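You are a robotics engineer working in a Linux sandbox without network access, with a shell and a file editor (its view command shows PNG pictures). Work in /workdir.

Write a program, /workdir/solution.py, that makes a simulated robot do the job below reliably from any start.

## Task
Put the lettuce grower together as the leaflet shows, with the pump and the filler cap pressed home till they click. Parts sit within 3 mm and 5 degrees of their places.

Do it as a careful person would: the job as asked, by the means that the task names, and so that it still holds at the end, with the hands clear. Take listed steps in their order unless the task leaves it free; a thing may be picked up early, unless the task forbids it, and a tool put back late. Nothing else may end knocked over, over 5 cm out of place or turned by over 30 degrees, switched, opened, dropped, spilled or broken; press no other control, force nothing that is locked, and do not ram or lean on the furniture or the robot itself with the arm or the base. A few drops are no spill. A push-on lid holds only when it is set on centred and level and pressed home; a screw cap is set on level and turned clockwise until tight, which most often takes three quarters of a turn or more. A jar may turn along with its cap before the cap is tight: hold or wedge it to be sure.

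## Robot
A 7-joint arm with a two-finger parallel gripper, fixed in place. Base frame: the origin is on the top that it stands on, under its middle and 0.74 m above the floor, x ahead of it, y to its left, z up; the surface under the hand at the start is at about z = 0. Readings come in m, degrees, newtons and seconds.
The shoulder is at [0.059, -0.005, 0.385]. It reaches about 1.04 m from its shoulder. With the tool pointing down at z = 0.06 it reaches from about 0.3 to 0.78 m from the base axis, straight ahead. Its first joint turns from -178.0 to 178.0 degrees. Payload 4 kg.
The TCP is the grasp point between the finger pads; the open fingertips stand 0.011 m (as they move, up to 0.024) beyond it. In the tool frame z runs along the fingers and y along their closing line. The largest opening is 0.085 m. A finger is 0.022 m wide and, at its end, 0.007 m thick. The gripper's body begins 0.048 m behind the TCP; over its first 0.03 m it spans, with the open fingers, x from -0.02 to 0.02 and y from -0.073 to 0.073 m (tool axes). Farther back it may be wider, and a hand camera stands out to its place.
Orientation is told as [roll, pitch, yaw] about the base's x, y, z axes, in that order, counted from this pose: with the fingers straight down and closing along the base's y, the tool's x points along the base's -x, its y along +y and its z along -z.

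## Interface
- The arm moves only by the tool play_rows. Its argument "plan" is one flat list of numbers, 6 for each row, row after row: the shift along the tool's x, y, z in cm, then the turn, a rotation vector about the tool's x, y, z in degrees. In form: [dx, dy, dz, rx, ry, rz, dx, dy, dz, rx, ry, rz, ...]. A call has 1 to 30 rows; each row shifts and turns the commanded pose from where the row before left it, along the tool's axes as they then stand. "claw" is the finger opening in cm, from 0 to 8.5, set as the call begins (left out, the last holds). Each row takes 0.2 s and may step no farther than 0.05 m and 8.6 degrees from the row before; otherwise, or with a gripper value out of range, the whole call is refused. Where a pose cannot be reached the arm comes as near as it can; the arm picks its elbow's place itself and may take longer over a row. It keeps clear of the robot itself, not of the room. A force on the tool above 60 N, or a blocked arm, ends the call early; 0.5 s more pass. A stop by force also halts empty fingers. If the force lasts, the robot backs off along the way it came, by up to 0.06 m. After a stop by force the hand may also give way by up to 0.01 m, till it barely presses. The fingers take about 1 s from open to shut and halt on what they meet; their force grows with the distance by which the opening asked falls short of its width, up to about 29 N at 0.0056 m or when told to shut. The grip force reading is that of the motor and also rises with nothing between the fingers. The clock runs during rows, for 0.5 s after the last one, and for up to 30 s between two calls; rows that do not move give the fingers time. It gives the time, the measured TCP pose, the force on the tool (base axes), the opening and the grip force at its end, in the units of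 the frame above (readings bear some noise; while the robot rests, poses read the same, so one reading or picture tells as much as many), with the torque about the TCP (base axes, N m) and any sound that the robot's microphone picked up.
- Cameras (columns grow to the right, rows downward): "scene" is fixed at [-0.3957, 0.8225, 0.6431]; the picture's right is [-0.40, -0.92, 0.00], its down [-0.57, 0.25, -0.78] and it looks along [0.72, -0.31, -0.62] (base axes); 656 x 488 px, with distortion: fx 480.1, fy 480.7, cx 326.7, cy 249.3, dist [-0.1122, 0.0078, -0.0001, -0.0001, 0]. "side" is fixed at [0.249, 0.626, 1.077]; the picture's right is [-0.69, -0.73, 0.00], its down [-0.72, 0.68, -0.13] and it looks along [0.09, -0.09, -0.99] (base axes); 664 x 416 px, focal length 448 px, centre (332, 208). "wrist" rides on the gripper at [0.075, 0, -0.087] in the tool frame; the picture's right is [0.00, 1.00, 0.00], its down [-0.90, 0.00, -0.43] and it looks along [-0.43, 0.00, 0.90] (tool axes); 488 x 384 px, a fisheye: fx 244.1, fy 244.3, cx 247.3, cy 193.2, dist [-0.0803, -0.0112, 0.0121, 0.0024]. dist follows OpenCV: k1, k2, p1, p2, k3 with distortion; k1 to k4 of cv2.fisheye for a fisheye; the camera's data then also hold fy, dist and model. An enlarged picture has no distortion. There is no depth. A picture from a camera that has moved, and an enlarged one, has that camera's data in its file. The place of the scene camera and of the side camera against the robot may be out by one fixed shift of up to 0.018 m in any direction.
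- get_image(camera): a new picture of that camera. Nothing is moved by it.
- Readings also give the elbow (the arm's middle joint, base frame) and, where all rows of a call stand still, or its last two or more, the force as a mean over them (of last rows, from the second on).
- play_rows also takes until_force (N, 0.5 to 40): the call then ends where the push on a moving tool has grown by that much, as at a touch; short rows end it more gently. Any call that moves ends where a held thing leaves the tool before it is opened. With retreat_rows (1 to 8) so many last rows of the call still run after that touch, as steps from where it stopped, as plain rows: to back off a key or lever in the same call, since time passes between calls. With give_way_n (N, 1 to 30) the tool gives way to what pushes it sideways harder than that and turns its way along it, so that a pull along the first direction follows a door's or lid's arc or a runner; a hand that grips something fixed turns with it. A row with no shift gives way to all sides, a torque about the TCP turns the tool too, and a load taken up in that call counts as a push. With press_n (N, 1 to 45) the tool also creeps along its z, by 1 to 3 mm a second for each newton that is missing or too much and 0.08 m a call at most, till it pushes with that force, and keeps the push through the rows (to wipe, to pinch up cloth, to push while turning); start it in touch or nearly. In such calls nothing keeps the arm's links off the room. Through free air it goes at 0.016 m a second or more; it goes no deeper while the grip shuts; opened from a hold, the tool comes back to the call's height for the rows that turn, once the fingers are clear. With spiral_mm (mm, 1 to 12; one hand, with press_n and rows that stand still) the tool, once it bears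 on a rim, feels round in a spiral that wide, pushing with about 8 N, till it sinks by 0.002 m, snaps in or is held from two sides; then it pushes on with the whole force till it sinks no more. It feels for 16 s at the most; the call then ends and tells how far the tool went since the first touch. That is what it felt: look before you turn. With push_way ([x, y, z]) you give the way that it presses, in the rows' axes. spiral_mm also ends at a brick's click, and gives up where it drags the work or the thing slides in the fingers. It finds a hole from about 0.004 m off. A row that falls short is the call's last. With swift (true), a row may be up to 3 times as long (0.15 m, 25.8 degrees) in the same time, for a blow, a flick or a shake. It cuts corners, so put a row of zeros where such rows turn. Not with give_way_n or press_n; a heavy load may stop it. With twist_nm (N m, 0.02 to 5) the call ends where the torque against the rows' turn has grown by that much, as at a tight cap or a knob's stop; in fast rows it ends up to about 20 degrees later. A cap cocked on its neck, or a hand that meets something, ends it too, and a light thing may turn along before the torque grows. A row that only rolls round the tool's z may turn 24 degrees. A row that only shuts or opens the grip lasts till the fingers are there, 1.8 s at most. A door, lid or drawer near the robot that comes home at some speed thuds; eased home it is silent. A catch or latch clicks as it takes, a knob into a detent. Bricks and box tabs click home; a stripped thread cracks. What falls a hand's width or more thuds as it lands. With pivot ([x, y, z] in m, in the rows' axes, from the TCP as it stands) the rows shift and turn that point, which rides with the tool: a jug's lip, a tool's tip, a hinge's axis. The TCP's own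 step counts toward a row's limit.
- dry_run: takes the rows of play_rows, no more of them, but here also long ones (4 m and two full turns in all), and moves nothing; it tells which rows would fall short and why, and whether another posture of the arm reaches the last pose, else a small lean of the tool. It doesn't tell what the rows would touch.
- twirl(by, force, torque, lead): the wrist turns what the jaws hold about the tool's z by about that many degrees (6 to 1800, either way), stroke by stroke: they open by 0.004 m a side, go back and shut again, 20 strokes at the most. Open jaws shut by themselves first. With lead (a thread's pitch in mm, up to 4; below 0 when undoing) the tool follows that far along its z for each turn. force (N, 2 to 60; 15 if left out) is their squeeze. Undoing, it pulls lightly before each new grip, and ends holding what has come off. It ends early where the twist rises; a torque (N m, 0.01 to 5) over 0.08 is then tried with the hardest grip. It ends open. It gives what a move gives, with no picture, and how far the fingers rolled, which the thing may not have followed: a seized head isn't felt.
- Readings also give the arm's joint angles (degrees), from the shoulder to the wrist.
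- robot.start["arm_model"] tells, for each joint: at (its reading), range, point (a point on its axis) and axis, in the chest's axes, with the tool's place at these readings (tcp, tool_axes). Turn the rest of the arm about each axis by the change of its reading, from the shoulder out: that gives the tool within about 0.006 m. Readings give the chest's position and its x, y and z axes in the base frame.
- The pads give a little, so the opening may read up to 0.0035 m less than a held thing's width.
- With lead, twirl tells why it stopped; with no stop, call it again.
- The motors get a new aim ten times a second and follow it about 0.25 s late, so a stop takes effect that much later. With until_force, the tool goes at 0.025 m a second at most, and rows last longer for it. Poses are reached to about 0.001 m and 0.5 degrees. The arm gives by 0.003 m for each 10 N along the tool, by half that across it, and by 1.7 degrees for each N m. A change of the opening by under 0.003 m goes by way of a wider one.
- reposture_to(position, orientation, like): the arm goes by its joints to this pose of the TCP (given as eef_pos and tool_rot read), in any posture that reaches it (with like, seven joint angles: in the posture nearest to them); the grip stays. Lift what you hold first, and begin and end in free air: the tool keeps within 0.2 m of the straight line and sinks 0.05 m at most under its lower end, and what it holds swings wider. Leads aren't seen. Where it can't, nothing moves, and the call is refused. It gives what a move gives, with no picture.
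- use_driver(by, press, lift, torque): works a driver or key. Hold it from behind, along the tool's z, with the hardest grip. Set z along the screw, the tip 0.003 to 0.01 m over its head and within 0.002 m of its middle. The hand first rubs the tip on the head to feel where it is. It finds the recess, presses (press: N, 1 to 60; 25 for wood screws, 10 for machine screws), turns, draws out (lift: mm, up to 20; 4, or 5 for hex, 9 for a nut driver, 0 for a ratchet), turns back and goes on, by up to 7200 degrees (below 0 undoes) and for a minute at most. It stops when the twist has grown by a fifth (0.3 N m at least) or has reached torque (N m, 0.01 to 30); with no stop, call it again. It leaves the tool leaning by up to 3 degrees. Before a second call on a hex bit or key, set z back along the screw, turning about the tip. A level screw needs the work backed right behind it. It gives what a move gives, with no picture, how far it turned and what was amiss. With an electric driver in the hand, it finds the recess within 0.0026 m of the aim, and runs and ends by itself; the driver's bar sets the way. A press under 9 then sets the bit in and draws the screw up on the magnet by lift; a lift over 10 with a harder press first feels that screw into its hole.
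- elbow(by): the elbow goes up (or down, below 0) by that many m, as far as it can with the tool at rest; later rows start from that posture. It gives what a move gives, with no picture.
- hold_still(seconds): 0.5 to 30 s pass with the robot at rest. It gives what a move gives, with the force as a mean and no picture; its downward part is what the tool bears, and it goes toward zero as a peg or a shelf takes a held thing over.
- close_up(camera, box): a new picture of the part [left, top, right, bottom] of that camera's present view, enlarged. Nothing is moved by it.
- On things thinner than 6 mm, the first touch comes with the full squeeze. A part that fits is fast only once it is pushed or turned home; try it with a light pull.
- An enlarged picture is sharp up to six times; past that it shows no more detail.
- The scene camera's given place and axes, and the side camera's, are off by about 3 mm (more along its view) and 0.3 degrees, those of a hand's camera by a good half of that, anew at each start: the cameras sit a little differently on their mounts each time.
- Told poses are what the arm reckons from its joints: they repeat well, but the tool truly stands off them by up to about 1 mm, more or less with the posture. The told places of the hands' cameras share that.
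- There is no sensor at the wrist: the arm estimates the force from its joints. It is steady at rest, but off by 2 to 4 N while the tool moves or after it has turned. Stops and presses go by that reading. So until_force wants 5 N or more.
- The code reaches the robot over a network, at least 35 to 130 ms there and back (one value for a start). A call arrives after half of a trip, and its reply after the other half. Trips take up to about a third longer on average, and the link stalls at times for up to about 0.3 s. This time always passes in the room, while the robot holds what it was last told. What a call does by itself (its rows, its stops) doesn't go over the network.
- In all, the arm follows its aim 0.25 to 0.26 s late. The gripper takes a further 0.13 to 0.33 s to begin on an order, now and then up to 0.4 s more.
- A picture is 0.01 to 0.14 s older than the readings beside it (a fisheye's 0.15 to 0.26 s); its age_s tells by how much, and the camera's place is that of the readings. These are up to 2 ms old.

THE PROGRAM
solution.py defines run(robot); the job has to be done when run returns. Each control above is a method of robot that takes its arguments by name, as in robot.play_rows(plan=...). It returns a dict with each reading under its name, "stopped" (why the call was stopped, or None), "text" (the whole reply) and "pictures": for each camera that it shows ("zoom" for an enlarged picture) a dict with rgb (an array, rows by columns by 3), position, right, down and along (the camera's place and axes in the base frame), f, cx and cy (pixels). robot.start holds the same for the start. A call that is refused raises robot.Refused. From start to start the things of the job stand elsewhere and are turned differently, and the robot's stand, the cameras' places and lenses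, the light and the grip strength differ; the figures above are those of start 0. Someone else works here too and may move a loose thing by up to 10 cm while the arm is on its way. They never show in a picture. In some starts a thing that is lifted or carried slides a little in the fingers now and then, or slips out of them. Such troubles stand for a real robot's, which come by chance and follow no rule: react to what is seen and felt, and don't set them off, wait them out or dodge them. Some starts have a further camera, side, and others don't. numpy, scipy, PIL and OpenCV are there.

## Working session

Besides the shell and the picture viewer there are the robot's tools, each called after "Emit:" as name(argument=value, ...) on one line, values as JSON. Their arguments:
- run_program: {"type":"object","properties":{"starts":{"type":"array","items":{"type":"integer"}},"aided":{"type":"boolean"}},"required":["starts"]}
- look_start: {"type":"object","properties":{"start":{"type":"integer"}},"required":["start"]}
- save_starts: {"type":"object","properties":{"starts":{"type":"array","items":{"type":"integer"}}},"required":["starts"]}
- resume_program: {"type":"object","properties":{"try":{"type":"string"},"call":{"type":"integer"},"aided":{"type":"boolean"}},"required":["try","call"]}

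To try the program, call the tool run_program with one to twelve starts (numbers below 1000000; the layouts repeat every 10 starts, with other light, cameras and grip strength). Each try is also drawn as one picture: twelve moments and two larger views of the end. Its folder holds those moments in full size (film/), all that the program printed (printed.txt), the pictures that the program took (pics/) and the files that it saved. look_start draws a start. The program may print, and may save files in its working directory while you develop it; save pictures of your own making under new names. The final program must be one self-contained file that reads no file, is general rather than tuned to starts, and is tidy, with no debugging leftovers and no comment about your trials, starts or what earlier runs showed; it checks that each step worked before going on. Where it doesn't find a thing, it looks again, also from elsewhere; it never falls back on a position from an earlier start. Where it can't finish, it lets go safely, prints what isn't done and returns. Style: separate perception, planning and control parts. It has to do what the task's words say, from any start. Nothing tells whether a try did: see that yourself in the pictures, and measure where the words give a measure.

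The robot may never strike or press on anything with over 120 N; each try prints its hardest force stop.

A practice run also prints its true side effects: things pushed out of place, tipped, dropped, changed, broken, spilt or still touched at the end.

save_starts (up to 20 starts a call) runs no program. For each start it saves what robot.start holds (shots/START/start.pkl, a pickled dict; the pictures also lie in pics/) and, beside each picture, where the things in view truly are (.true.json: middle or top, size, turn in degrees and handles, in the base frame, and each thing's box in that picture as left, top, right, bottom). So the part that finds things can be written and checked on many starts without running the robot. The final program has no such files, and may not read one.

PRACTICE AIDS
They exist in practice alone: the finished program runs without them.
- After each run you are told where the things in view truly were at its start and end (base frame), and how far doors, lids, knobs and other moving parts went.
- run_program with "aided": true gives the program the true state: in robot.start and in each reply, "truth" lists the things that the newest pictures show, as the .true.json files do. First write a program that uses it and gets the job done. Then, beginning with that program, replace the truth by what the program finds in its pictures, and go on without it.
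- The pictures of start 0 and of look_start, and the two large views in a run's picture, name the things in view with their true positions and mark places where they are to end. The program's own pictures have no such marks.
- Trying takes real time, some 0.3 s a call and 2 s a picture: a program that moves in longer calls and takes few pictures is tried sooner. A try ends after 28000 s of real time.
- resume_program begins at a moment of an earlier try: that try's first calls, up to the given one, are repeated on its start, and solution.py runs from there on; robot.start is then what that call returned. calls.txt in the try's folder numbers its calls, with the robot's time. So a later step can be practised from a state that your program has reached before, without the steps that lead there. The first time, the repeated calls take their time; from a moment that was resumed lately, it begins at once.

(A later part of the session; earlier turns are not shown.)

```bash
cd /workdir && ls && cat build.sh && wc -l src/*.py && cat src/a_kit.py
```

```text
__pycache__
build.sh
dev
m_scene.png
m_side.png
m_wrist.png
pics
runs
shots
solution.py
src
src_v1
start0
v.png
v1.png
v2.png
#!/bin/sh
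# ./build.sh shim [exp] -> dev build; ./build.sh -> final (notes stripped)
cd /workdir
cat src/a_kit.py src/b_perception.py src/c_planning.py src/d_control.py > solution.py
if [ -z "$1" ]; then sed -i '/^ *note(/d' solution.py; fi
for f in "$@"; do cat dev/$f.py >> solution.py; done
python3 -m py_compile solution.py
  361 src/a_kit.py
  403 src/b_perception.py
  574 src/c_planning.py
  645 src/d_control.py
 1983 total
"""Assembles the lettuce grower in the order of its leaflet.

The file has four parts: geometry and the kit's shapes, perception (wrist
camera), planning (grips, postures, paths) and control (moves and the job).
Lengths are in mm, angles in degrees and poses in the base frame unless noted.
"""
import itertools
from dataclasses import dataclass, field, replace

import cv2
import numpy as np
from scipy.spatial.transform import Rotation


# =============================================================================
# Geometry
# =============================================================================

UP = np.array([0.0, 0.0, 1.0])
FINGERS_DOWN = np.diag([-1.0, 1.0, -1.0])


def rotation(vector):
    return Rotation.from_rotvec(vector, degrees=True).as_matrix()


def rotation_vector(matrix):
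    return Rotation.from_matrix(matrix).as_rotvec(degrees=True)


def unit(vectors):
    return vectors / (np.linalg.norm(vectors, axis=-1, keepdims=True) + 1e-12)


def wrap(angle, period=360.0):
    return (angle + period / 2) % period - period / 2


def ramp(values, low, high):
    return np.clip((values - low) / (high - low), 0.0, 1.0)


class Pose:
    """A rigid placement: axes R (as columns) and origin p."""

    def __init__(self, R=np.eye(3), p=(0, 0, 0)):
        self.R = np.array(R, float)
        self.p = np.array(p, float)

    @staticmethod
    def level(x, y, z, yaw=0.0):
        return Pose(rotation(yaw * UP), (x, y, z))

    def __matmul__(self, other):
        R = self.R @ other.R
        return Pose(1.5 * R - 0.5 * R @ R.T @ R, self.apply(other.p))   # keeps the axes square

    def apply(self, points):
        return np.asarray(points, float) @ self.R.T + self.p

    def inverse(self):
        return Pose(self.R.T, -self.p @ self.R)

    def moved(self, shift):
        return Pose(self.R, self.p + shift)

    def at_height(self, z):
        return Pose(self.R, (self.p[0], self.p[1], z))

    def nudged(self, frame, twist):
        """This pose, shifted by twist[:3] and turned by twist[3:] in the given frame."""
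        return frame @ Pose(rotation(twist[3:]), twist[:3]) @ frame.inverse() @ self

    def apart(self, other):
        """The distance and the angle to another pose."""
        return (np.linalg.norm(self.p - other.p),
                np.linalg.norm(rotation_vector(self.R.T @ other.R)))

    @property
    def yaw(self):
        return np.degrees(np.arctan2(-self.R[0, 1], self.R[1, 1]))

    @property
    def tilt(self):
        return np.degrees(np.arccos(np.clip(self.R[2, 2], -1, 1)))


def hand_axes(yaw, lean=0.0):
    """Tool axes; a positive lean tips the fingers away from the camera's side."""
    return rotation(yaw * UP) @ rotation([0, -lean, 0]) @ FINGERS_DOWN


def tipped(heading, tilt):
    """The axes of a part whose top is tipped towards a heading."""
    return rotation(heading * UP) @ rotation([0, tilt, 0])


class Boxes:
    """A set of oriented boxes, for clearance and line-of-sight tests."""

    def __init__(self, R, centre, half):
        self.R, self.centre, self.half = R, centre, half

    @staticmethod
    def of(extents):
        """Boxes from rows of (x0, x1, y0, y1, z0, z1)."""
        ends = np.array(extents, float).reshape(-1, 3, 2)
        return Boxes(np.tile(np.eye(3), (len(ends), 1, 1)), ends.mean(2),
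                     np.abs(ends[..., 1] - ends[..., 0]) / 2)

    def at(self, pose):
        return Boxes(pose.R @ self.R, pose.apply(self.centre), self.half)

    def __add__(self, other):
        return Boxes(np.concatenate([self.R, other.R]),
                     np.concatenate([self.centre, other.centre]),
                     np.concatenate([self.half, other.half]))

    def corners(self):
        signs = np.array(list(itertools.product((-1, 1), repeat=3)))
        return np.vstack([centre + signs * half @ R.T
                          for R, centre, half in zip(self.R, self.centre, self.half)])

    def lowest(self):
        return (self.centre[:, 2] - (np.abs(self.R[:, 2]) * self.half).sum(1)).min()

    def gap(self, other, enough=60.0):
        """The least separation from the other boxes (negative where they overlap)."""
        offset = other.centre[None] - self.centre[:, None]
        bulk = np.linalg.norm(self.half, axis=1)[:, None] + np.linalg.norm(other.half, axis=1)
        i, j = np.nonzero(np.linalg.norm(offset, axis=2) < bulk + enough)
        if not len(i):
            return enough
        a, b = self.R[i].transpose(0, 2, 1), other.R[j].transpose(0, 2, 1)
        crossed = np.cross(a[:, :, None], b[:, None]).reshape(-1, 9, 3)
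        crossed = unit(crossed) * (np.linalg.norm(crossed, axis=2, keepdims=True) > 1e-3)
        axes = np.concatenate([a, b, crossed], axis=1)
        gaps = (np.abs(axes @ offset[i, j][..., None])
                - np.abs(axes @ self.R[i]) @ self.half[i][..., None]
                - np.abs(axes @ other.R[j]) @ other.half[j][..., None])[..., 0]
        gaps[~axes.any(2)] = -np.inf
        return min(enough, gaps.max(1).min())

    def hide(self, eye, points):
        """Which of the points have a box between them and the eye."""
        hidden = np.zeros(len(points), bool)
        rays = points - eye
        for R, centre, half in zip(self.R, self.centre, self.half):
            origin, way = (eye - centre) @ R, rays @ R + 1e-9
            a, b = (-half - origin) / way, (half - origin) / way
            enter, leave = np.minimum(a, b).max(1), np.maximum(a, b).min(1)
            hidden |= (enter < leave) & (enter < 1) & (leave > 0)
        return hidden


NO_BOXES = Boxes.of([])


# =============================================================================
# The robot's hand and stand, and the kit
# =============================================================================

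MAX_OPENING = 85.0
CAMERA_IN_HAND = np.array([75.0, 0.0, -87.0])
MAST_AXIS, MAST_RADIUS = np.array([-55.0, 175.0]), 32.0
STAND = Boxes.of([(-92, 122, -122, 222, 60, 102), (-88, -22, 142, 208, 60, 1200),
                  (-10, 130, -70, 70, 0, 450)])
WRIST_AND_CAMERA = Boxes.of([(-43, 43, -45, 45, -320, -95), (35, 98, -45, 45, -160, -85)])
BOARD_TOP = 12.0


def fingertip(width):
    """How far the fingertips stand beyond the TCP at this opening."""
    return 24.0 - 57.2 + np.sqrt(57.2 ** 2 - (width / 2 - 4.6) ** 2)


def finger_boxes(width):
    """The fingers and the palm, in the tool frame."""
    half, tip = width / 2, fingertip(width)
    boxes = [(-37, 37, -38, 38, -100, -65)]
    for side in (-1, 1):
        boxes += [(-11, 11, side * half, side * (half + 7.5), tip - 38, tip),
                  (-14, 14, side * (half + 1), side * (half + 16), tip - 48, tip - 20),
                  (-20, 20, side * (half + 1), side * min(half + 36, 73), tip - 72, tip - 48),
                  (-20, 20, side * half / 2, side * (half / 2 + 55), -95, tip - 60)]
    return Boxes.of(boxes)


def hand_boxes(width):
    """The whole hand, in the tool frame."""
    return finger_boxes(width) + WRIST_AND_CAMERA


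def circle(radius, z, x=0.0):
    angle = np.linspace(0, 2 * np.pi, 48, endpoint=False)
    return np.stack([x + radius * np.cos(angle), radius * np.sin(angle), np.full(48, z)], 1)


def oblong(half_x, half_y, radius, z, x=0.0, y=0.0):
    corners = []
    for quarter, (sx, sy) in enumerate([(1, 1), (-1, 1), (-1, -1), (1, -1)]):
        angle = (quarter + np.linspace(0, 1, 7)) * np.pi / 2
        corners.append(np.stack([x + sx * (half_x - radius) + radius * np.cos(angle),
                                 y + sy * (half_y - radius) + radius * np.sin(angle),
                                 np.full(7, z)], 1))
    return np.vstack(corners)


# Cues weigh the logarithms of red, green and blue; each is higher inside an outline than outside.
BLUER, GREENER, PALER = (-1, 0, 1), (-1, 1.6, -0.6), (0, 0, 1)
DARKER, DULLER, BROWNER = (-0.33, -0.33, -0.33), (-1, 0, 0), (0.5, -1, -0.5)
ANY_EDGE = None


class Outline:
    """A convex feature whose silhouette shows as an edge of the given cue."""

    def __init__(self, cue, *curves):
        self.cue = cue
        self.points = np.vstack(curves)
        self.breadth = np.ptp(self.points, axis=0)[:2].min()


@dataclass(eq=False)
class Kind:
    """A kind of part, described in its own frame: origin at its foot, z up."""
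    name: str
    colour: str
    size: tuple                 # half length, half width and height of its main body
    outlines: list
    solid: Boxes
    swatch: np.ndarray          # points on it that have its colour
    period: float = 0.0         # the turn after which it looks the same; 0 if it is round
    width: float = 0.0          # its width between the fingers
    pinch: tuple = (0, 0, 0)    # where the fingertips end
    grip_yaws: tuple = ()       # yaws of the hand against the part, if it is not round
    leans: tuple = (0, 10, -10, 18, -18, 25, -25)
    entry: float = 0.0          # how far its foot goes past the mouth of its place
    clicks: bool = False
    lying: float = 0.0          # its tilt when it lies on its side; 0 if it cannot
    fallen: list = None         # its outlines when it does not stand upright
    waists: tuple = ()          # heights at which it is then gripped

    def __post_init__(self):
        self.fallen = self.fallen or self.outlines
        self.points = (self.solid.corners() if self.period
                       else np.vstack([0 * UP, *(outline.points for outline in self.fallen)]))
        self.middle = self.size[2] / 2 * UP

    def stands(self, pose):
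        return pose.tilt < (25 if self.lying else 60)

    def outlines_at(self, pose):
        return self.outlines if self.stands(pose) else self.fallen

    def has_heading(self, pose):
        """Whether a turn about the vertical changes how the part looks."""
        return bool(self.period) or 25 < pose.tilt < 155

    def shift(self, a, b):
        """How far apart two poses of it are, in mm or, for a turn, in degrees that matter as much."""
        distance = np.linalg.norm(a.apply(self.middle) - b.apply(self.middle))
        return max(distance, a.apart(b)[1] * (1 if self.period else 0.3))

    def lowest(self, pose):
        return pose.apply(self.points)[:, 2].min()

    def resting(self, axes, spot):
        """The pose with these axes that has its middle over a spot and touches the level there."""
        pose = Pose(axes, spot - axes @ self.middle)
        return pose.moved((spot[2] - self.lowest(pose)) * UP)


HOLES = (42.0, -28.0, -98.0)
SOCKET_Y = 75.0

TANK = Kind(
    "tank", "white", (140, 62, 78), period=360,
    outlines=[Outline(PALER, oblong(140, 62, 18, 78)),
              Outline(DARKER, oblong(137, 59, 15, 78)),
              Outline(PALER, oblong(17, 13, 4, 71, y=SOCKET_Y)),
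              Outline(BLUER, circle(24.5, 17, x=98), circle(24.5, 4, x=98))],
    solid=Boxes.of([(-140, 140, 58, 62, 0, 76), (-140, 140, -62, -58, 0, 76),
                    (136, 140, -62, 62, 0, 76), (-140, -136, -62, 62, 0, 76),
                    (-17, 17, 62, 88, 0, 70)]),
    swatch=oblong(90, 35, 10, 40))
DECK = Kind(
    "deck", "grey", (140, 62, 12), period=360,
    outlines=[Outline(DULLER, oblong(140, 62, 18, 11.7), oblong(140, 62, 18, 8)),
              Outline(GREENER, oblong(27.5, 2.5, 1, 30.5, 7.3, -43),
                      oblong(29, 3.8, 2, 29, 7.3, -43), oblong(29, 3.8, 2, 12, 7.3, -43))]
    + [Outline(ANY_EDGE, circle(19, 12, x=x)) for x in HOLES],
    solid=Boxes.of([(-140, 140, -62, 62, 0, 10), (-22, 36, -47, -39, 10, 30),
                    (92, 118, -13, 13, 10, 24)]),
    swatch=oblong(125, 28, 10, 12),
    width=8, pinch=(7, -43, 13.5), grip_yaws=(180, 0), leans=(0, 10, -10), entry=8)
HOOD = Kind(
    "hood", "white", (112, 22, 25), period=360,
    outlines=[Outline(PALER, oblong(112, 22.2, 9, 25)),
              Outline(ANY_EDGE, oblong(16, 12, 3, 24.5, y=SOCKET_Y))]
    + [Outline(DARKER, oblong(1.4, 11.6, 1.3, 25.2, x=12.5 * (i + 0.5))) for i in range(-8, 8)],
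    solid=Boxes.of([(-115, 115, -25, 25, 0, 24), (-17, 17, 25, 88, 0, 24)]),
    swatch=np.vstack([oblong(105, 17, 4, 25), oblong(10, 24, 8, 24, y=56)]),
    width=34, pinch=(0, 38, 3), grip_yaws=(90, -90), leans=(0, 10, -10), entry=21)
POST = Kind(
    "post", "metal", (12, 8, 220), period=180,
    outlines=[Outline(ANY_EDGE, oblong(11.9, 7.9, 1.8, 0), oblong(11.9, 7.9, 1.8, 218.3),
                      oblong(10.4, 6.4, 0.5, 220.4))],
    solid=Boxes.of([(-12, 12, -8, 8, 0, 220)]), swatch=circle(4, 220),
    width=16, pinch=(0, 0, 168), grip_yaws=(0, 180), leans=(25, 32, 39, 45), entry=51,
    lying=90, waists=(172,))
PUMP = Kind(
    "pump", "blue", (20, 20, 36),
    outlines=[Outline(BLUER, circle(20, 31.5), circle(16, 36)),
              Outline(DULLER, circle(20, 2.3), circle(20, 31.5), circle(16, 36))],
    solid=Boxes.of([(-20, 20, -20, 20, 0, 36), (-5, 5, -5, 5, 36, 48)]), swatch=circle(13, 36),
    width=40, pinch=(0, 0, 20), leans=(0, 10), entry=9, clicks=True,
    lying=90, waists=(20,),
    fallen=[Outline(cue, circle(19.7, 2.3), circle(19.7, 31.5), circle(16, 35))
            for cue in (BLUER, DULLER)] + [Outline(DULLER, circle(5, 40), circle(5, 48))])
CAP = Kind(
    "filler cap", "blue", (17.4, 17.4, 16),
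    outlines=[Outline(BLUER, circle(17.4, 14.3), circle(17.1, 15.8)),
              Outline(DULLER, circle(17.4, 1), circle(17.4, 14.3), circle(17.1, 15.8))],
    solid=Boxes.of([(-17, 17, -17, 17, 0, 16)]), swatch=circle(11, 16),
    width=35, pinch=(0, 0, 3.5), leans=(0, 10, 18), entry=12, clicks=True,
    lying=90, waists=(15, 1),
    fallen=[Outline(cue, circle(17.4, 0), circle(17.4, 15.8)) for cue in (BLUER, DULLER)])
BASKET = Kind(
    "basket", "green", (24, 24, 55),
    outlines=[Outline(DARKER, circle(16.9, 55.4)),
              Outline(GREENER, circle(24, 40.3), circle(24, 43.5), circle(19.4, 55.4))],
    solid=Boxes.of([(-17, 17, -17, 17, 0, 39), (-24, 24, -24, 24, 39, 42),
                    (-20, 20, -20, 20, 42, 54)]),
    swatch=circle(18, 52),
    width=40, pinch=(0, 0, 44.5), entry=38,
    lying=75, waists=(39,),
    fallen=[Outline(GREENER, circle(24, 40.3), circle(24, 43.5), circle(19.4, 55.4)),
            Outline(GREENER, circle(13, 0), circle(17, 38))])
POD = Kind(
    "pod", "brown", (14.8, 14.8, 62),
    outlines=[Outline(BROWNER, circle(9.8, 0), circle(14.9, 49.4), circle(14.9, 61.7))],
    solid=Boxes.of([(-15, 15, -15, 15, 0, 62)]), swatch=circle(9, 45),
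    width=30, pinch=(0, 0, 52.5), entry=51, lying=86, waists=(47,))
DOME = Kind(
    "dome", "milky", (23.6, 23.6, 37.2),
    outlines=[Outline(PALER, circle(22, 37.1)),
              Outline(ANY_EDGE, circle(23.6, 0), circle(23.8, 31.5), circle(22, 37.1))],
    solid=Boxes.of([(-24, 24, -24, 24, 0, 37)]), swatch=circle(15, 37),
    width=48, pinch=(0, 0, 15.5), entry=12, lying=90, waists=(18.5,))

KIT = {TANK: 1, PUMP: 1, DECK: 1, CAP: 1, BASKET: 3, POD: 3, DOME: 3, POST: 1, HOOD: 1}

# The board's middle and half size, and its body, in the frame of the tank as it stands at first.
BOARD_MIDDLE, BOARD_HALF = Pose(p=(10, -45, 0)), (430, 165)
BOARD = Boxes.of([(-420, 440, -210, 120, -12, -6)])

# The board's rail and, behind it, the room that the leaflet on its easel may take (tank frame).
BEHIND_TANK = Boxes.of([(-450, 450, 102, 120, -12, 28), (-400, 400, 140, 450, -12, 50),
                        (-400, 400, 185, 450, -12, 140), (-400, 400, 225, 450, -12, 262)])
```

```bash
cd /workdir && cat src/b_perception.py
```

```text
# =============================================================================
# Perception
# =============================================================================

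class View:
    """One picture of the wrist camera, with the state of the hand when it was taken."""

    def __init__(self, picture, tool, width, mount):
        self.picture, self.tool, self.width, self.mount = picture, tool, width, mount
        axes = np.stack([picture["right"], picture["down"], picture["along"]], 1)
        self.told = Pose(axes, 1000 * np.asarray(picture["position"]))
        self.focal = picture["f"]
        self.fisheye = picture.get("model") == "fisheye"
        self.rgb = cv2.GaussianBlur(np.asarray(picture["rgb"], np.float32), (0, 0), 0.8)
        self.log = np.log(self.rgb + 25)
        self.blockers = finger_boxes(width).at(tool)
        self.colours = {}

    @property
    def mount_frame(self):
        return Pose(self.tool.R, self.told.p)

    @property
    def camera(self):
        return self.told.nudged(self.mount_frame, self.mount)

    def project(self, points):
        x, y, z = np.moveaxis(self.camera.inverse().apply(points), -1, 0)
        if self.fisheye:
            radius = np.hypot(x, y) + 1e-9
            angle = np.minimum(np.arctan2(radius, z), 1.4)
            scale = angle * np.polyval([*self.picture["dist"][3::-1], 1], angle ** 2) / radius
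        else:
            scale = 1 / np.maximum(z, 1.0)
        return np.stack([self.picture["cx"] - 0.5 + self.focal * x * scale,
                         self.picture["cy"] - 0.5
                         + self.picture.get("fy", self.focal) * y * scale], -1)

    def frames(self, points):
        """Which of the points fall within the picture."""
        pixels = self.project(points)
        size = np.array(self.rgb.shape[1::-1])
        inside = ((pixels > 3) & (pixels < size - 4)).all(-1)
        if self.fisheye:
            inside &= np.linalg.norm(pixels - size / 2, axis=-1) < 0.48 * size.max()
        return inside

    def sees(self, points, others=NO_BOXES):
        seen = self.frames(points)
        seen[seen] = ~(self.blockers + others).hide(self.camera.p, points[seen])
        return seen

    def match(self, colour, points):
        """How well the picture matches a colour at a two-dimensional array of points."""
        if colour not in self.colours:
            self.colours[colour] = colour_map(self, colour)
        return self.sample(self.colours[colour], points)

    def sample(self, image, points):
        """The image's values at a two-dimensional array of points in space."""
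        return read_pixels(image, self.project(points))


def read_pixels(image, pixels):
    pixels = pixels.astype(np.float32)
    return cv2.remap(image, pixels[..., 0], pixels[..., 1], cv2.INTER_LINEAR,
                     borderMode=cv2.BORDER_REPLICATE)


@dataclass(eq=False)
class Sighting:
    """A fitted pose and how well the pictures bear it out."""
    pose: Pose
    support: float = 0.0        # share of the visible outline that lies on an edge
    firmness: float = 0.0       # the same share, for the motion that the edges show least
    seen: float = 0.0           # share of the outline that is in view
    mount: np.ndarray = field(default_factory=lambda: np.zeros(6))

    def good(self, support=0.6):
        return self.support >= support and self.firmness >= support / 2 and self.seen >= 0.15


def silhouette(outline, pose, view, others):
    """Visible points on an outline's silhouette, their outward normals and their share."""
    eye = view.camera.p
    points = pose.apply(outline.points)
    if outline.breadth * view.focal < 3 * np.linalg.norm(points[0] - eye):
        return points[:0], points[:0], 0
    sight = unit(points - eye)
    axis = unit(sight.mean(0))
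    across = unit(np.cross(axis, view.told.R[:, 0]))
    flat = sight @ np.stack([across, np.cross(axis, across)], 1)
    flat /= np.maximum(sight @ axis, 0.05)[:, None]
    hull = cv2.convexHull(flat.astype(np.float32), returnPoints=False)[:, 0]
    loop = np.append(hull, hull[0])
    chords = np.linalg.norm(np.diff(sight[loop], axis=0), axis=1)
    arc = np.append(0, np.cumsum(chords + 1e-9))
    count = int(np.clip(arc[-1] * view.focal / 4, 8, 160))
    stations = (np.arange(count) + 0.5) * arc[-1] / count
    side = np.searchsorted(arc, stations) - 1
    start, end = points[loop[side]], points[loop[side + 1]]
    spots = start + (end - start) * ((stations - arc[side]) / np.diff(arc)[side])[:, None]
    normals = unit(np.cross(end - start, spots - eye))
    normals *= -np.sign(normals @ axis)[:, None]
    margin = 2.5 * np.linalg.norm(spots - eye, axis=1, keepdims=True) / min(view.focal, 300)
    seen = view.sees(spots + margin * normals, others) & view.sees(spots - margin * normals, others)
    return spots[seen], normals[seen], count


def edge_strength(change, cue):
    """How strongly a change of colour, taken from outside to inside, answers a cue."""
    if cue is not ANY_EDGE:
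        return change @ np.array(cue, np.float32)
    shade = change.mean(-1, keepdims=True)
    return np.sqrt(shade[..., 0] ** 2 + 3 * ((change - shade) ** 2).sum(-1))


def find_edges(view, spots, normals, cue, reach):
    """Looks along the normals for edges.

    Gives their offsets in pixels (nan where there is none) and the rate at which
    each spot's image moves along its normal as the spot moves in space.
    """
    pixels = view.project(spots)
    rates = np.stack([view.project(spots + 0.1 * step) - pixels for step in np.eye(3)], 2) * 10
    along = unit((rates @ np.cross(normals, spots - view.camera.p)[..., None])[..., 0])
    outward = np.stack([along[:, 1], -along[:, 0]], 1)
    gradient = (outward[:, None] @ rates)[:, 0]
    sign = np.sign((gradient * normals).sum(1))[:, None]
    outward, gradient = outward * sign, gradient * sign
    span = max(2.5, reach * np.median(np.linalg.norm(gradient, axis=1)))
    steps = np.arange(-np.ceil(span) - 1.5, np.ceil(span) + 1.6, 0.5)
    lines = pixels[:, None] + steps[:, None] * outward[:, None]
    profile = sum(read_pixels(view.rgb, lines + shift * along[:, None])
                  for shift in (-1.5, 0, 1.5)) / 3
    profile /= profile.mean(1, keepdims=True) + 25
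    strength = edge_strength(profile[:, :-4] - profile[:, 4:], cue)
    steps = steps[2:-2]
    before, peak, after = strength[:, :-2], strength[:, 1:-1], strength[:, 2:]
    merit = np.where((peak >= before) & (peak > after) & (peak > 0.045), peak, 0)
    merit = merit * np.exp(-0.5 * (steps[1:-1] / span) ** 2)
    best = (np.arange(len(spots)), merit.argmax(1))
    curve = np.minimum((before - 2 * peak + after)[best], -1e-6)
    offsets = steps[1:-1][best[1]] + 0.25 * (before - after)[best] / curve
    return np.where(merit[best] > 0, offsets, np.nan), gradient


def twist_rates(gradient, spots, frame):
    """The image motion of the spots for each of a frame's three shifts and three turns."""
    return np.hstack([gradient @ frame.R,
                      np.radians(np.cross(spots - frame.p, gradient) @ frame.R)])


ON_A_LEVEL = (10, 10, 0, 0, 0, 10)
MOUNT_PLAY = (2.5, 2.5, 2.5, 0.01, 0.01, 0.1)


def fit(outlines, pose, views, play=ON_A_LEVEL, frame=None, others=NO_BOXES,
        reaches=(4, 2.5, 1.5, 1.5), mount_play=(0,) * 6):
    """Moves a pose till its outlines lie on the pictures' edges.

    play tells how far it is expected to shift and turn in the frame, and
    mount_play how far the camera may sit off its told place on the hand.
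    """
    frame = frame or pose
    spread = np.array([*play, *mount_play], float)
    free = spread > 0
    stiffness = np.diag(1 / spread[free] ** 2)
    change, fitted = np.zeros(12), pose
    for reach in reaches:
        offsets, rates, slack, total = [], [], [], 0
        for view, outline in itertools.product(views, outlines):
            spots, normals, count = silhouette(outline, fitted, view, others)
            total += count
            if len(spots) < 3:
                continue
            offset, gradient = find_edges(view, spots, normals, outline.cue, reach)
            rate = np.hstack([twist_rates(gradient, spots, frame),
                              -twist_rates(gradient, spots, view.mount_frame)])
            offsets.append(offset - rate[:, 6:] @ change[6:])
            rates.append(rate[:, free])
            slack.append(np.maximum(1.0, 0.55 * np.linalg.norm(gradient, axis=1)))
        if not offsets:
            return Sighting(pose)
        offsets, rates, slack = np.concatenate(offsets), np.vstack(rates), np.concatenate(slack)
        found, offsets = np.isfinite(offsets), np.nan_to_num(offsets)
        step = np.zeros(free.sum())
        for _ in range(5):
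            miss = (offsets - rates @ step) / slack
            weight = found / (1 + (miss / (0.6 * reach)) ** 2) ** 2 / slack ** 2
            step = np.linalg.solve(rates.T @ (rates * weight[:, None]) + stiffness,
                                   rates.T @ (weight * offsets) - stiffness @ change[free])
        change[free] += step
        fitted = pose.nudged(frame, change[:6])
    on_edge = found & (np.abs(offsets - rates @ step) < slack)
    rates = rates / slack[:, None]
    shown = rates[on_edge].T @ rates[on_edge]
    firmness = np.linalg.eigvals(np.linalg.solve(rates.T @ rates + stiffness, shown + stiffness))
    return Sighting(fitted, on_edge.mean(), firmness.real.min(), len(offsets) / total, change[6:])


def twist_grid(*axes):
    """Every combination of six ranges, each given as (limit, step) or as 0."""
    ranges = [np.arange(-(a[0] // a[1]), a[0] // a[1] + 1) * a[1] if a else [0.0] for a in axes]
    return np.array(list(itertools.product(*ranges)), float)


def sweep(outlines, pose, views, twists, frame=None, others=NO_BOXES, depth=2.0):
    """The contrast across the outlines, from 0 to 1, for each trial twist of a pose."""
    frame = frame or pose
    turns = frame.R @ rotation(twists[:, 3:])
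    origins = frame.apply(twists[:, :3])[:, None]
    score, count = np.zeros(len(twists)), 1
    for view, outline in itertools.product(views, outlines):
        spots, normals, _ = silhouette(outline, pose, view, others)
        if len(spots) < 3:
            continue
        spots, normals = spots[::2], normals[::2]
        inner, outer = (
            view.sample(view.log, frame.inverse().apply(spots + way * normals)
                        @ turns.transpose(0, 2, 1) + origins) for way in (-depth, depth))
        score += np.tanh(edge_strength(inner - outer, outline.cue) / 0.25).sum(1)
        count += len(spots)
    return score / count


def level_frame(kind, pose):
    return Pose.level(*pose.apply(kind.middle), pose.yaw)


def locate(kind, pose, views, span=10, turn=8, others=NO_BOXES):
    """Finds a part that has been shifted on its level by a few mm and degrees from a pose."""
    outlines, frame, turns = kind.outlines_at(pose), level_frame(kind, pose), kind.has_heading(pose)
    twists = twist_grid((span, 2), (span, 2), 0, 0, 0, turns and (turn, 1.5))
    best = twists[sweep(outlines[:5], pose, views, twists, frame, others).argmax()]
    return fit(outlines, pose.nudged(frame, best), views, (10, 10, 0, 0, 0, 10 * turns),
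               frame.moved(frame.R @ best[:3]), others)


def locate_freely(kind, pose, views, others=NO_BOXES):
    """Finds a part near a pose that may also be raised or tilted; it takes views from two sides."""
    outlines, spins = kind.outlines_at(pose), bool(kind.period)
    for step in (4.0, 2.0):
        shift, turn = (3 * step, step), (2 * step * 60 / max(20, kind.size[0], kind.size[2] / 2), 0)
        turn = (turn[0], turn[0] / 2)
        for twists in (twist_grid(shift, shift, shift, 0, 0, 0),
                       twist_grid(0, 0, (step, step), turn, turn, spins and turn)):
            frame = pose @ Pose(p=kind.middle)
            score = sweep(outlines[:5], pose, views, twists, frame, others, depth=step * 0.75)
            pose = pose.nudged(frame, twists[(score - 0.001 * np.abs(twists).sum(1)).argmax()])
    return fit(outlines, pose, views, (5, 5, 5, 5, 5, 5 * spins), pose @ Pose(p=kind.middle), others)


def locate_in_seat(kind, seat, views, others):
    """Finds a part that is within a few mm and degrees of its seat."""
    return fit(kind.outlines, seat, views, (3, 3, 3, 2, 2, 2 * bool(kind.period)), others=others)


def is_seated(kind, seat, pose):
    """Whether a fitted pose is at the seat, as nearly as the camera can tell."""
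    top = kind.size[2] * UP
    shift = pose.apply(top) - seat.apply(top)
    tilt = np.degrees(np.arccos(min(1.0, pose.R[:, 2] @ seat.R[:, 2])))
    return np.hypot(*shift[:2]) < 4.5 and abs(shift[2]) < 3.3 and tilt < (3 if kind.period else 5)


def locate_in_hand(kind, pose, views, wide):
    """Finds a held part, which may have slid or turned between the pads."""
    pads = views[0].tool @ Pose(p=(0, 0, fingertip(views[0].width) - 8))
    if wide:
        far = 30 if kind.period else 12
        twists = twist_grid((far, 2), 0, (far, 2), 0, (10, 2.5), 0)
        score = sweep(kind.outlines[:5], pose, views, twists, pads, depth=1.5)
        pose = pose.nudged(pads, twists[(score - 0.003 * np.linalg.norm(twists, axis=1)).argmax()])
    return fit(kind.outlines, pose, views, play=(3, 1, 3, 0.5, 3, 0.5), frame=pads)


def colour_map(view, colour):
    """How well each pixel matches the colour of a kind of part, from 0 to 1."""
    red, green, blue = np.moveaxis(np.log(view.rgb + 4), -1, 0)
    u, v, light = green - red, blue - red, (red + green) / 2
    wood = (np.abs(u + 0.27) < 0.15) & (v < -0.5) & (light > 3.5)
    light = light - (np.median(light[wood]) if wood.any() else 4.8)
    plain = ramp(v, -0.58, -0.42) * ramp(u, 0.18, 0.08) * ramp(v, 0.2, 0.08)
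    if colour == "blue":
        return ramp(v, -0.05, 0.2) * ramp(u - v, 0.1, -0.05)
    if colour == "green":
        return ramp(u, 0.0, 0.2) * ramp(u - v, 0.3, 0.6)
    if colour == "brown":
        return ramp(light, -0.3, -0.7) * ramp(u, -0.12, -0.25)
    if colour == "grey":
        return plain * ramp(light, 0.3, -0.1)
    return plain * ramp(light, -0.9, -0.4)


@dataclass
class Area:
    """A rectangle of the table to search in."""
    frame: Pose
    half_x: float
    half_y: float


class Map:
    """A grid of cells over an area, on a level plane."""

    def __init__(self, area, z, cell):
        self.cell = cell
        x, y = np.meshgrid(*[np.arange(-half, half + cell / 2, cell)
                             for half in (area.half_x, area.half_y)])
        self.points = area.frame.at_height(z).apply(np.stack([x, y, 0 * x], -1))

    def seen_in(self, view):
        return view.sees(self.points.reshape(-1, 3)).reshape(self.points.shape[:2])

    def peaks(self, score, spacing, count, least):
        size = 2 * int(spacing / self.cell) + 1
        tops = (score >= cv2.dilate(score, np.ones((size, size), np.uint8))) & (score > least)
        cells = np.argwhere(tops)
        return [tuple(cell) for cell in cells[np.argsort(-score[tops])[:count]]]


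def footprint_kernel(kind, cell, yaw):
    """A pattern that answers to a part's colour within its footprint but not around it."""
    half_x, half_y = kind.size[:2]
    reach = int((np.hypot(half_x, half_y) + 25) / cell)
    x, y = np.meshgrid(*[np.arange(-reach, reach + 1) * cell] * 2)
    if kind.period:
        c, s = np.cos(np.radians(yaw)), np.sin(np.radians(yaw))
        outside = np.maximum(np.abs(c * x + s * y) - half_x, np.abs(c * y - s * x) - half_y)
    else:
        outside = np.hypot(x, y) - half_x
    body, border = outside < 0, (outside > 5) & (outside < 20)
    return (body / body.sum() - border / border.sum()).astype(np.float32)


def coloured_candidates(kind, views, area, foot):
    """Rough poses at which a patch has the part's colour and footprint."""
    top_only = kind.period or kind is DOME
    plane = Map(area, foot + kind.size[2] * (1 if top_only else 0.6), cell=4)
    seen = [plane.seen_in(view) for view in views]
    match = sum(view.match(kind.colour, plane.points) * mask
                for view, mask in zip(views, seen)) / np.maximum(sum(seen), 1)
    yaws = np.arange(0, 180, 6) if kind.period else [0]
    scores = np.stack([cv2.filter2D(match.astype(np.float32), -1, footprint_kernel(kind, 4, yaw))
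                       for yaw in yaws])
    cells = plane.peaks(scores.max(0), kind.size[1], 3 * KIT[kind] + 3, least=0.15)
    turns = area.frame.yaw + np.array(yaws)[scores.argmax(0)]
    return [Pose.level(*plane.points[cell][:2], foot, turns[cell] + flip)
            for cell in cells for flip in ((0, 180) if kind.period else (0,))]


def upright_bar_candidates(kind, views, area, foot):
    """Rough poses at which every picture shows two upright edges a post's width apart."""
    plane = Map(area, foot, cell=3)
    heights = np.linspace(0.25, 0.95, 8) * kind.size[2]
    total, count = 0, 0
    for view in views:
        sideways = unit(np.cross(plane.points - view.camera.p, UP))
        sides = []
        for offset in (-10.5, 10.5):
            line = plane.points + offset * sideways
            sides.append([np.tanh(edge_strength(
                view.sample(view.log, line + z * UP - 3 * sideways)
                - view.sample(view.log, line + z * UP + 3 * sideways), ANY_EDGE) / 0.15)
                for z in heights])
        for z, left, right in zip(heights, *sides):
            seen = Map(area, foot + z, cell=3).seen_in(view)
            total, count = total + np.minimum(left, right) * seen, count + seen
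    score = (total / (count + 4)).astype(np.float32)
    return [Pose.level(*plane.points[cell][:2], foot, yaw)
            for cell in plane.peaks(score, 20, 8, least=0.25) for yaw in (0, 45, 90, 135)]


def colour_share(kind, pose, views):
    """How much of the part's inside has its colour."""
    if kind.colour == "metal":
        return 1.0
    inside = pose.apply(kind.swatch)
    shares = [view.match(kind.colour, inside[None])[0][view.sees(inside)]
              for view in views]
    shares = np.concatenate(shares)
    return shares.mean() if len(shares) else 0.0


def plausible(kind, sighting, views, solids, support):
    """Whether a sighting shows well, has the part's colour and is not inside something else."""
    return (sighting.good(support) and colour_share(kind, sighting.pose, views) > 0.3
            and kind.solid.at(sighting.pose).gap(solids) > -8)


def search(kind, views, area, foot=BOARD_TOP, others=NO_BOXES):
    """Every sighting of a standing part of this kind in an area, best first."""
    candidates = upright_bar_candidates if kind.colour == "metal" else coloured_candidates
    sightings = [locate(kind, pose, views, turn=22 if kind is POST else 6, others=others)
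                 for pose in candidates(kind, views, area, foot)]
    kept = []
    for sighting in sorted(sightings, key=lambda s: -s.support * colour_share(kind, s.pose, views)):
        if all(sighting.pose.apart(k.pose)[0] > 1.5 * kind.size[1] for k in kept):
            kept.append(sighting)
    return kept
```

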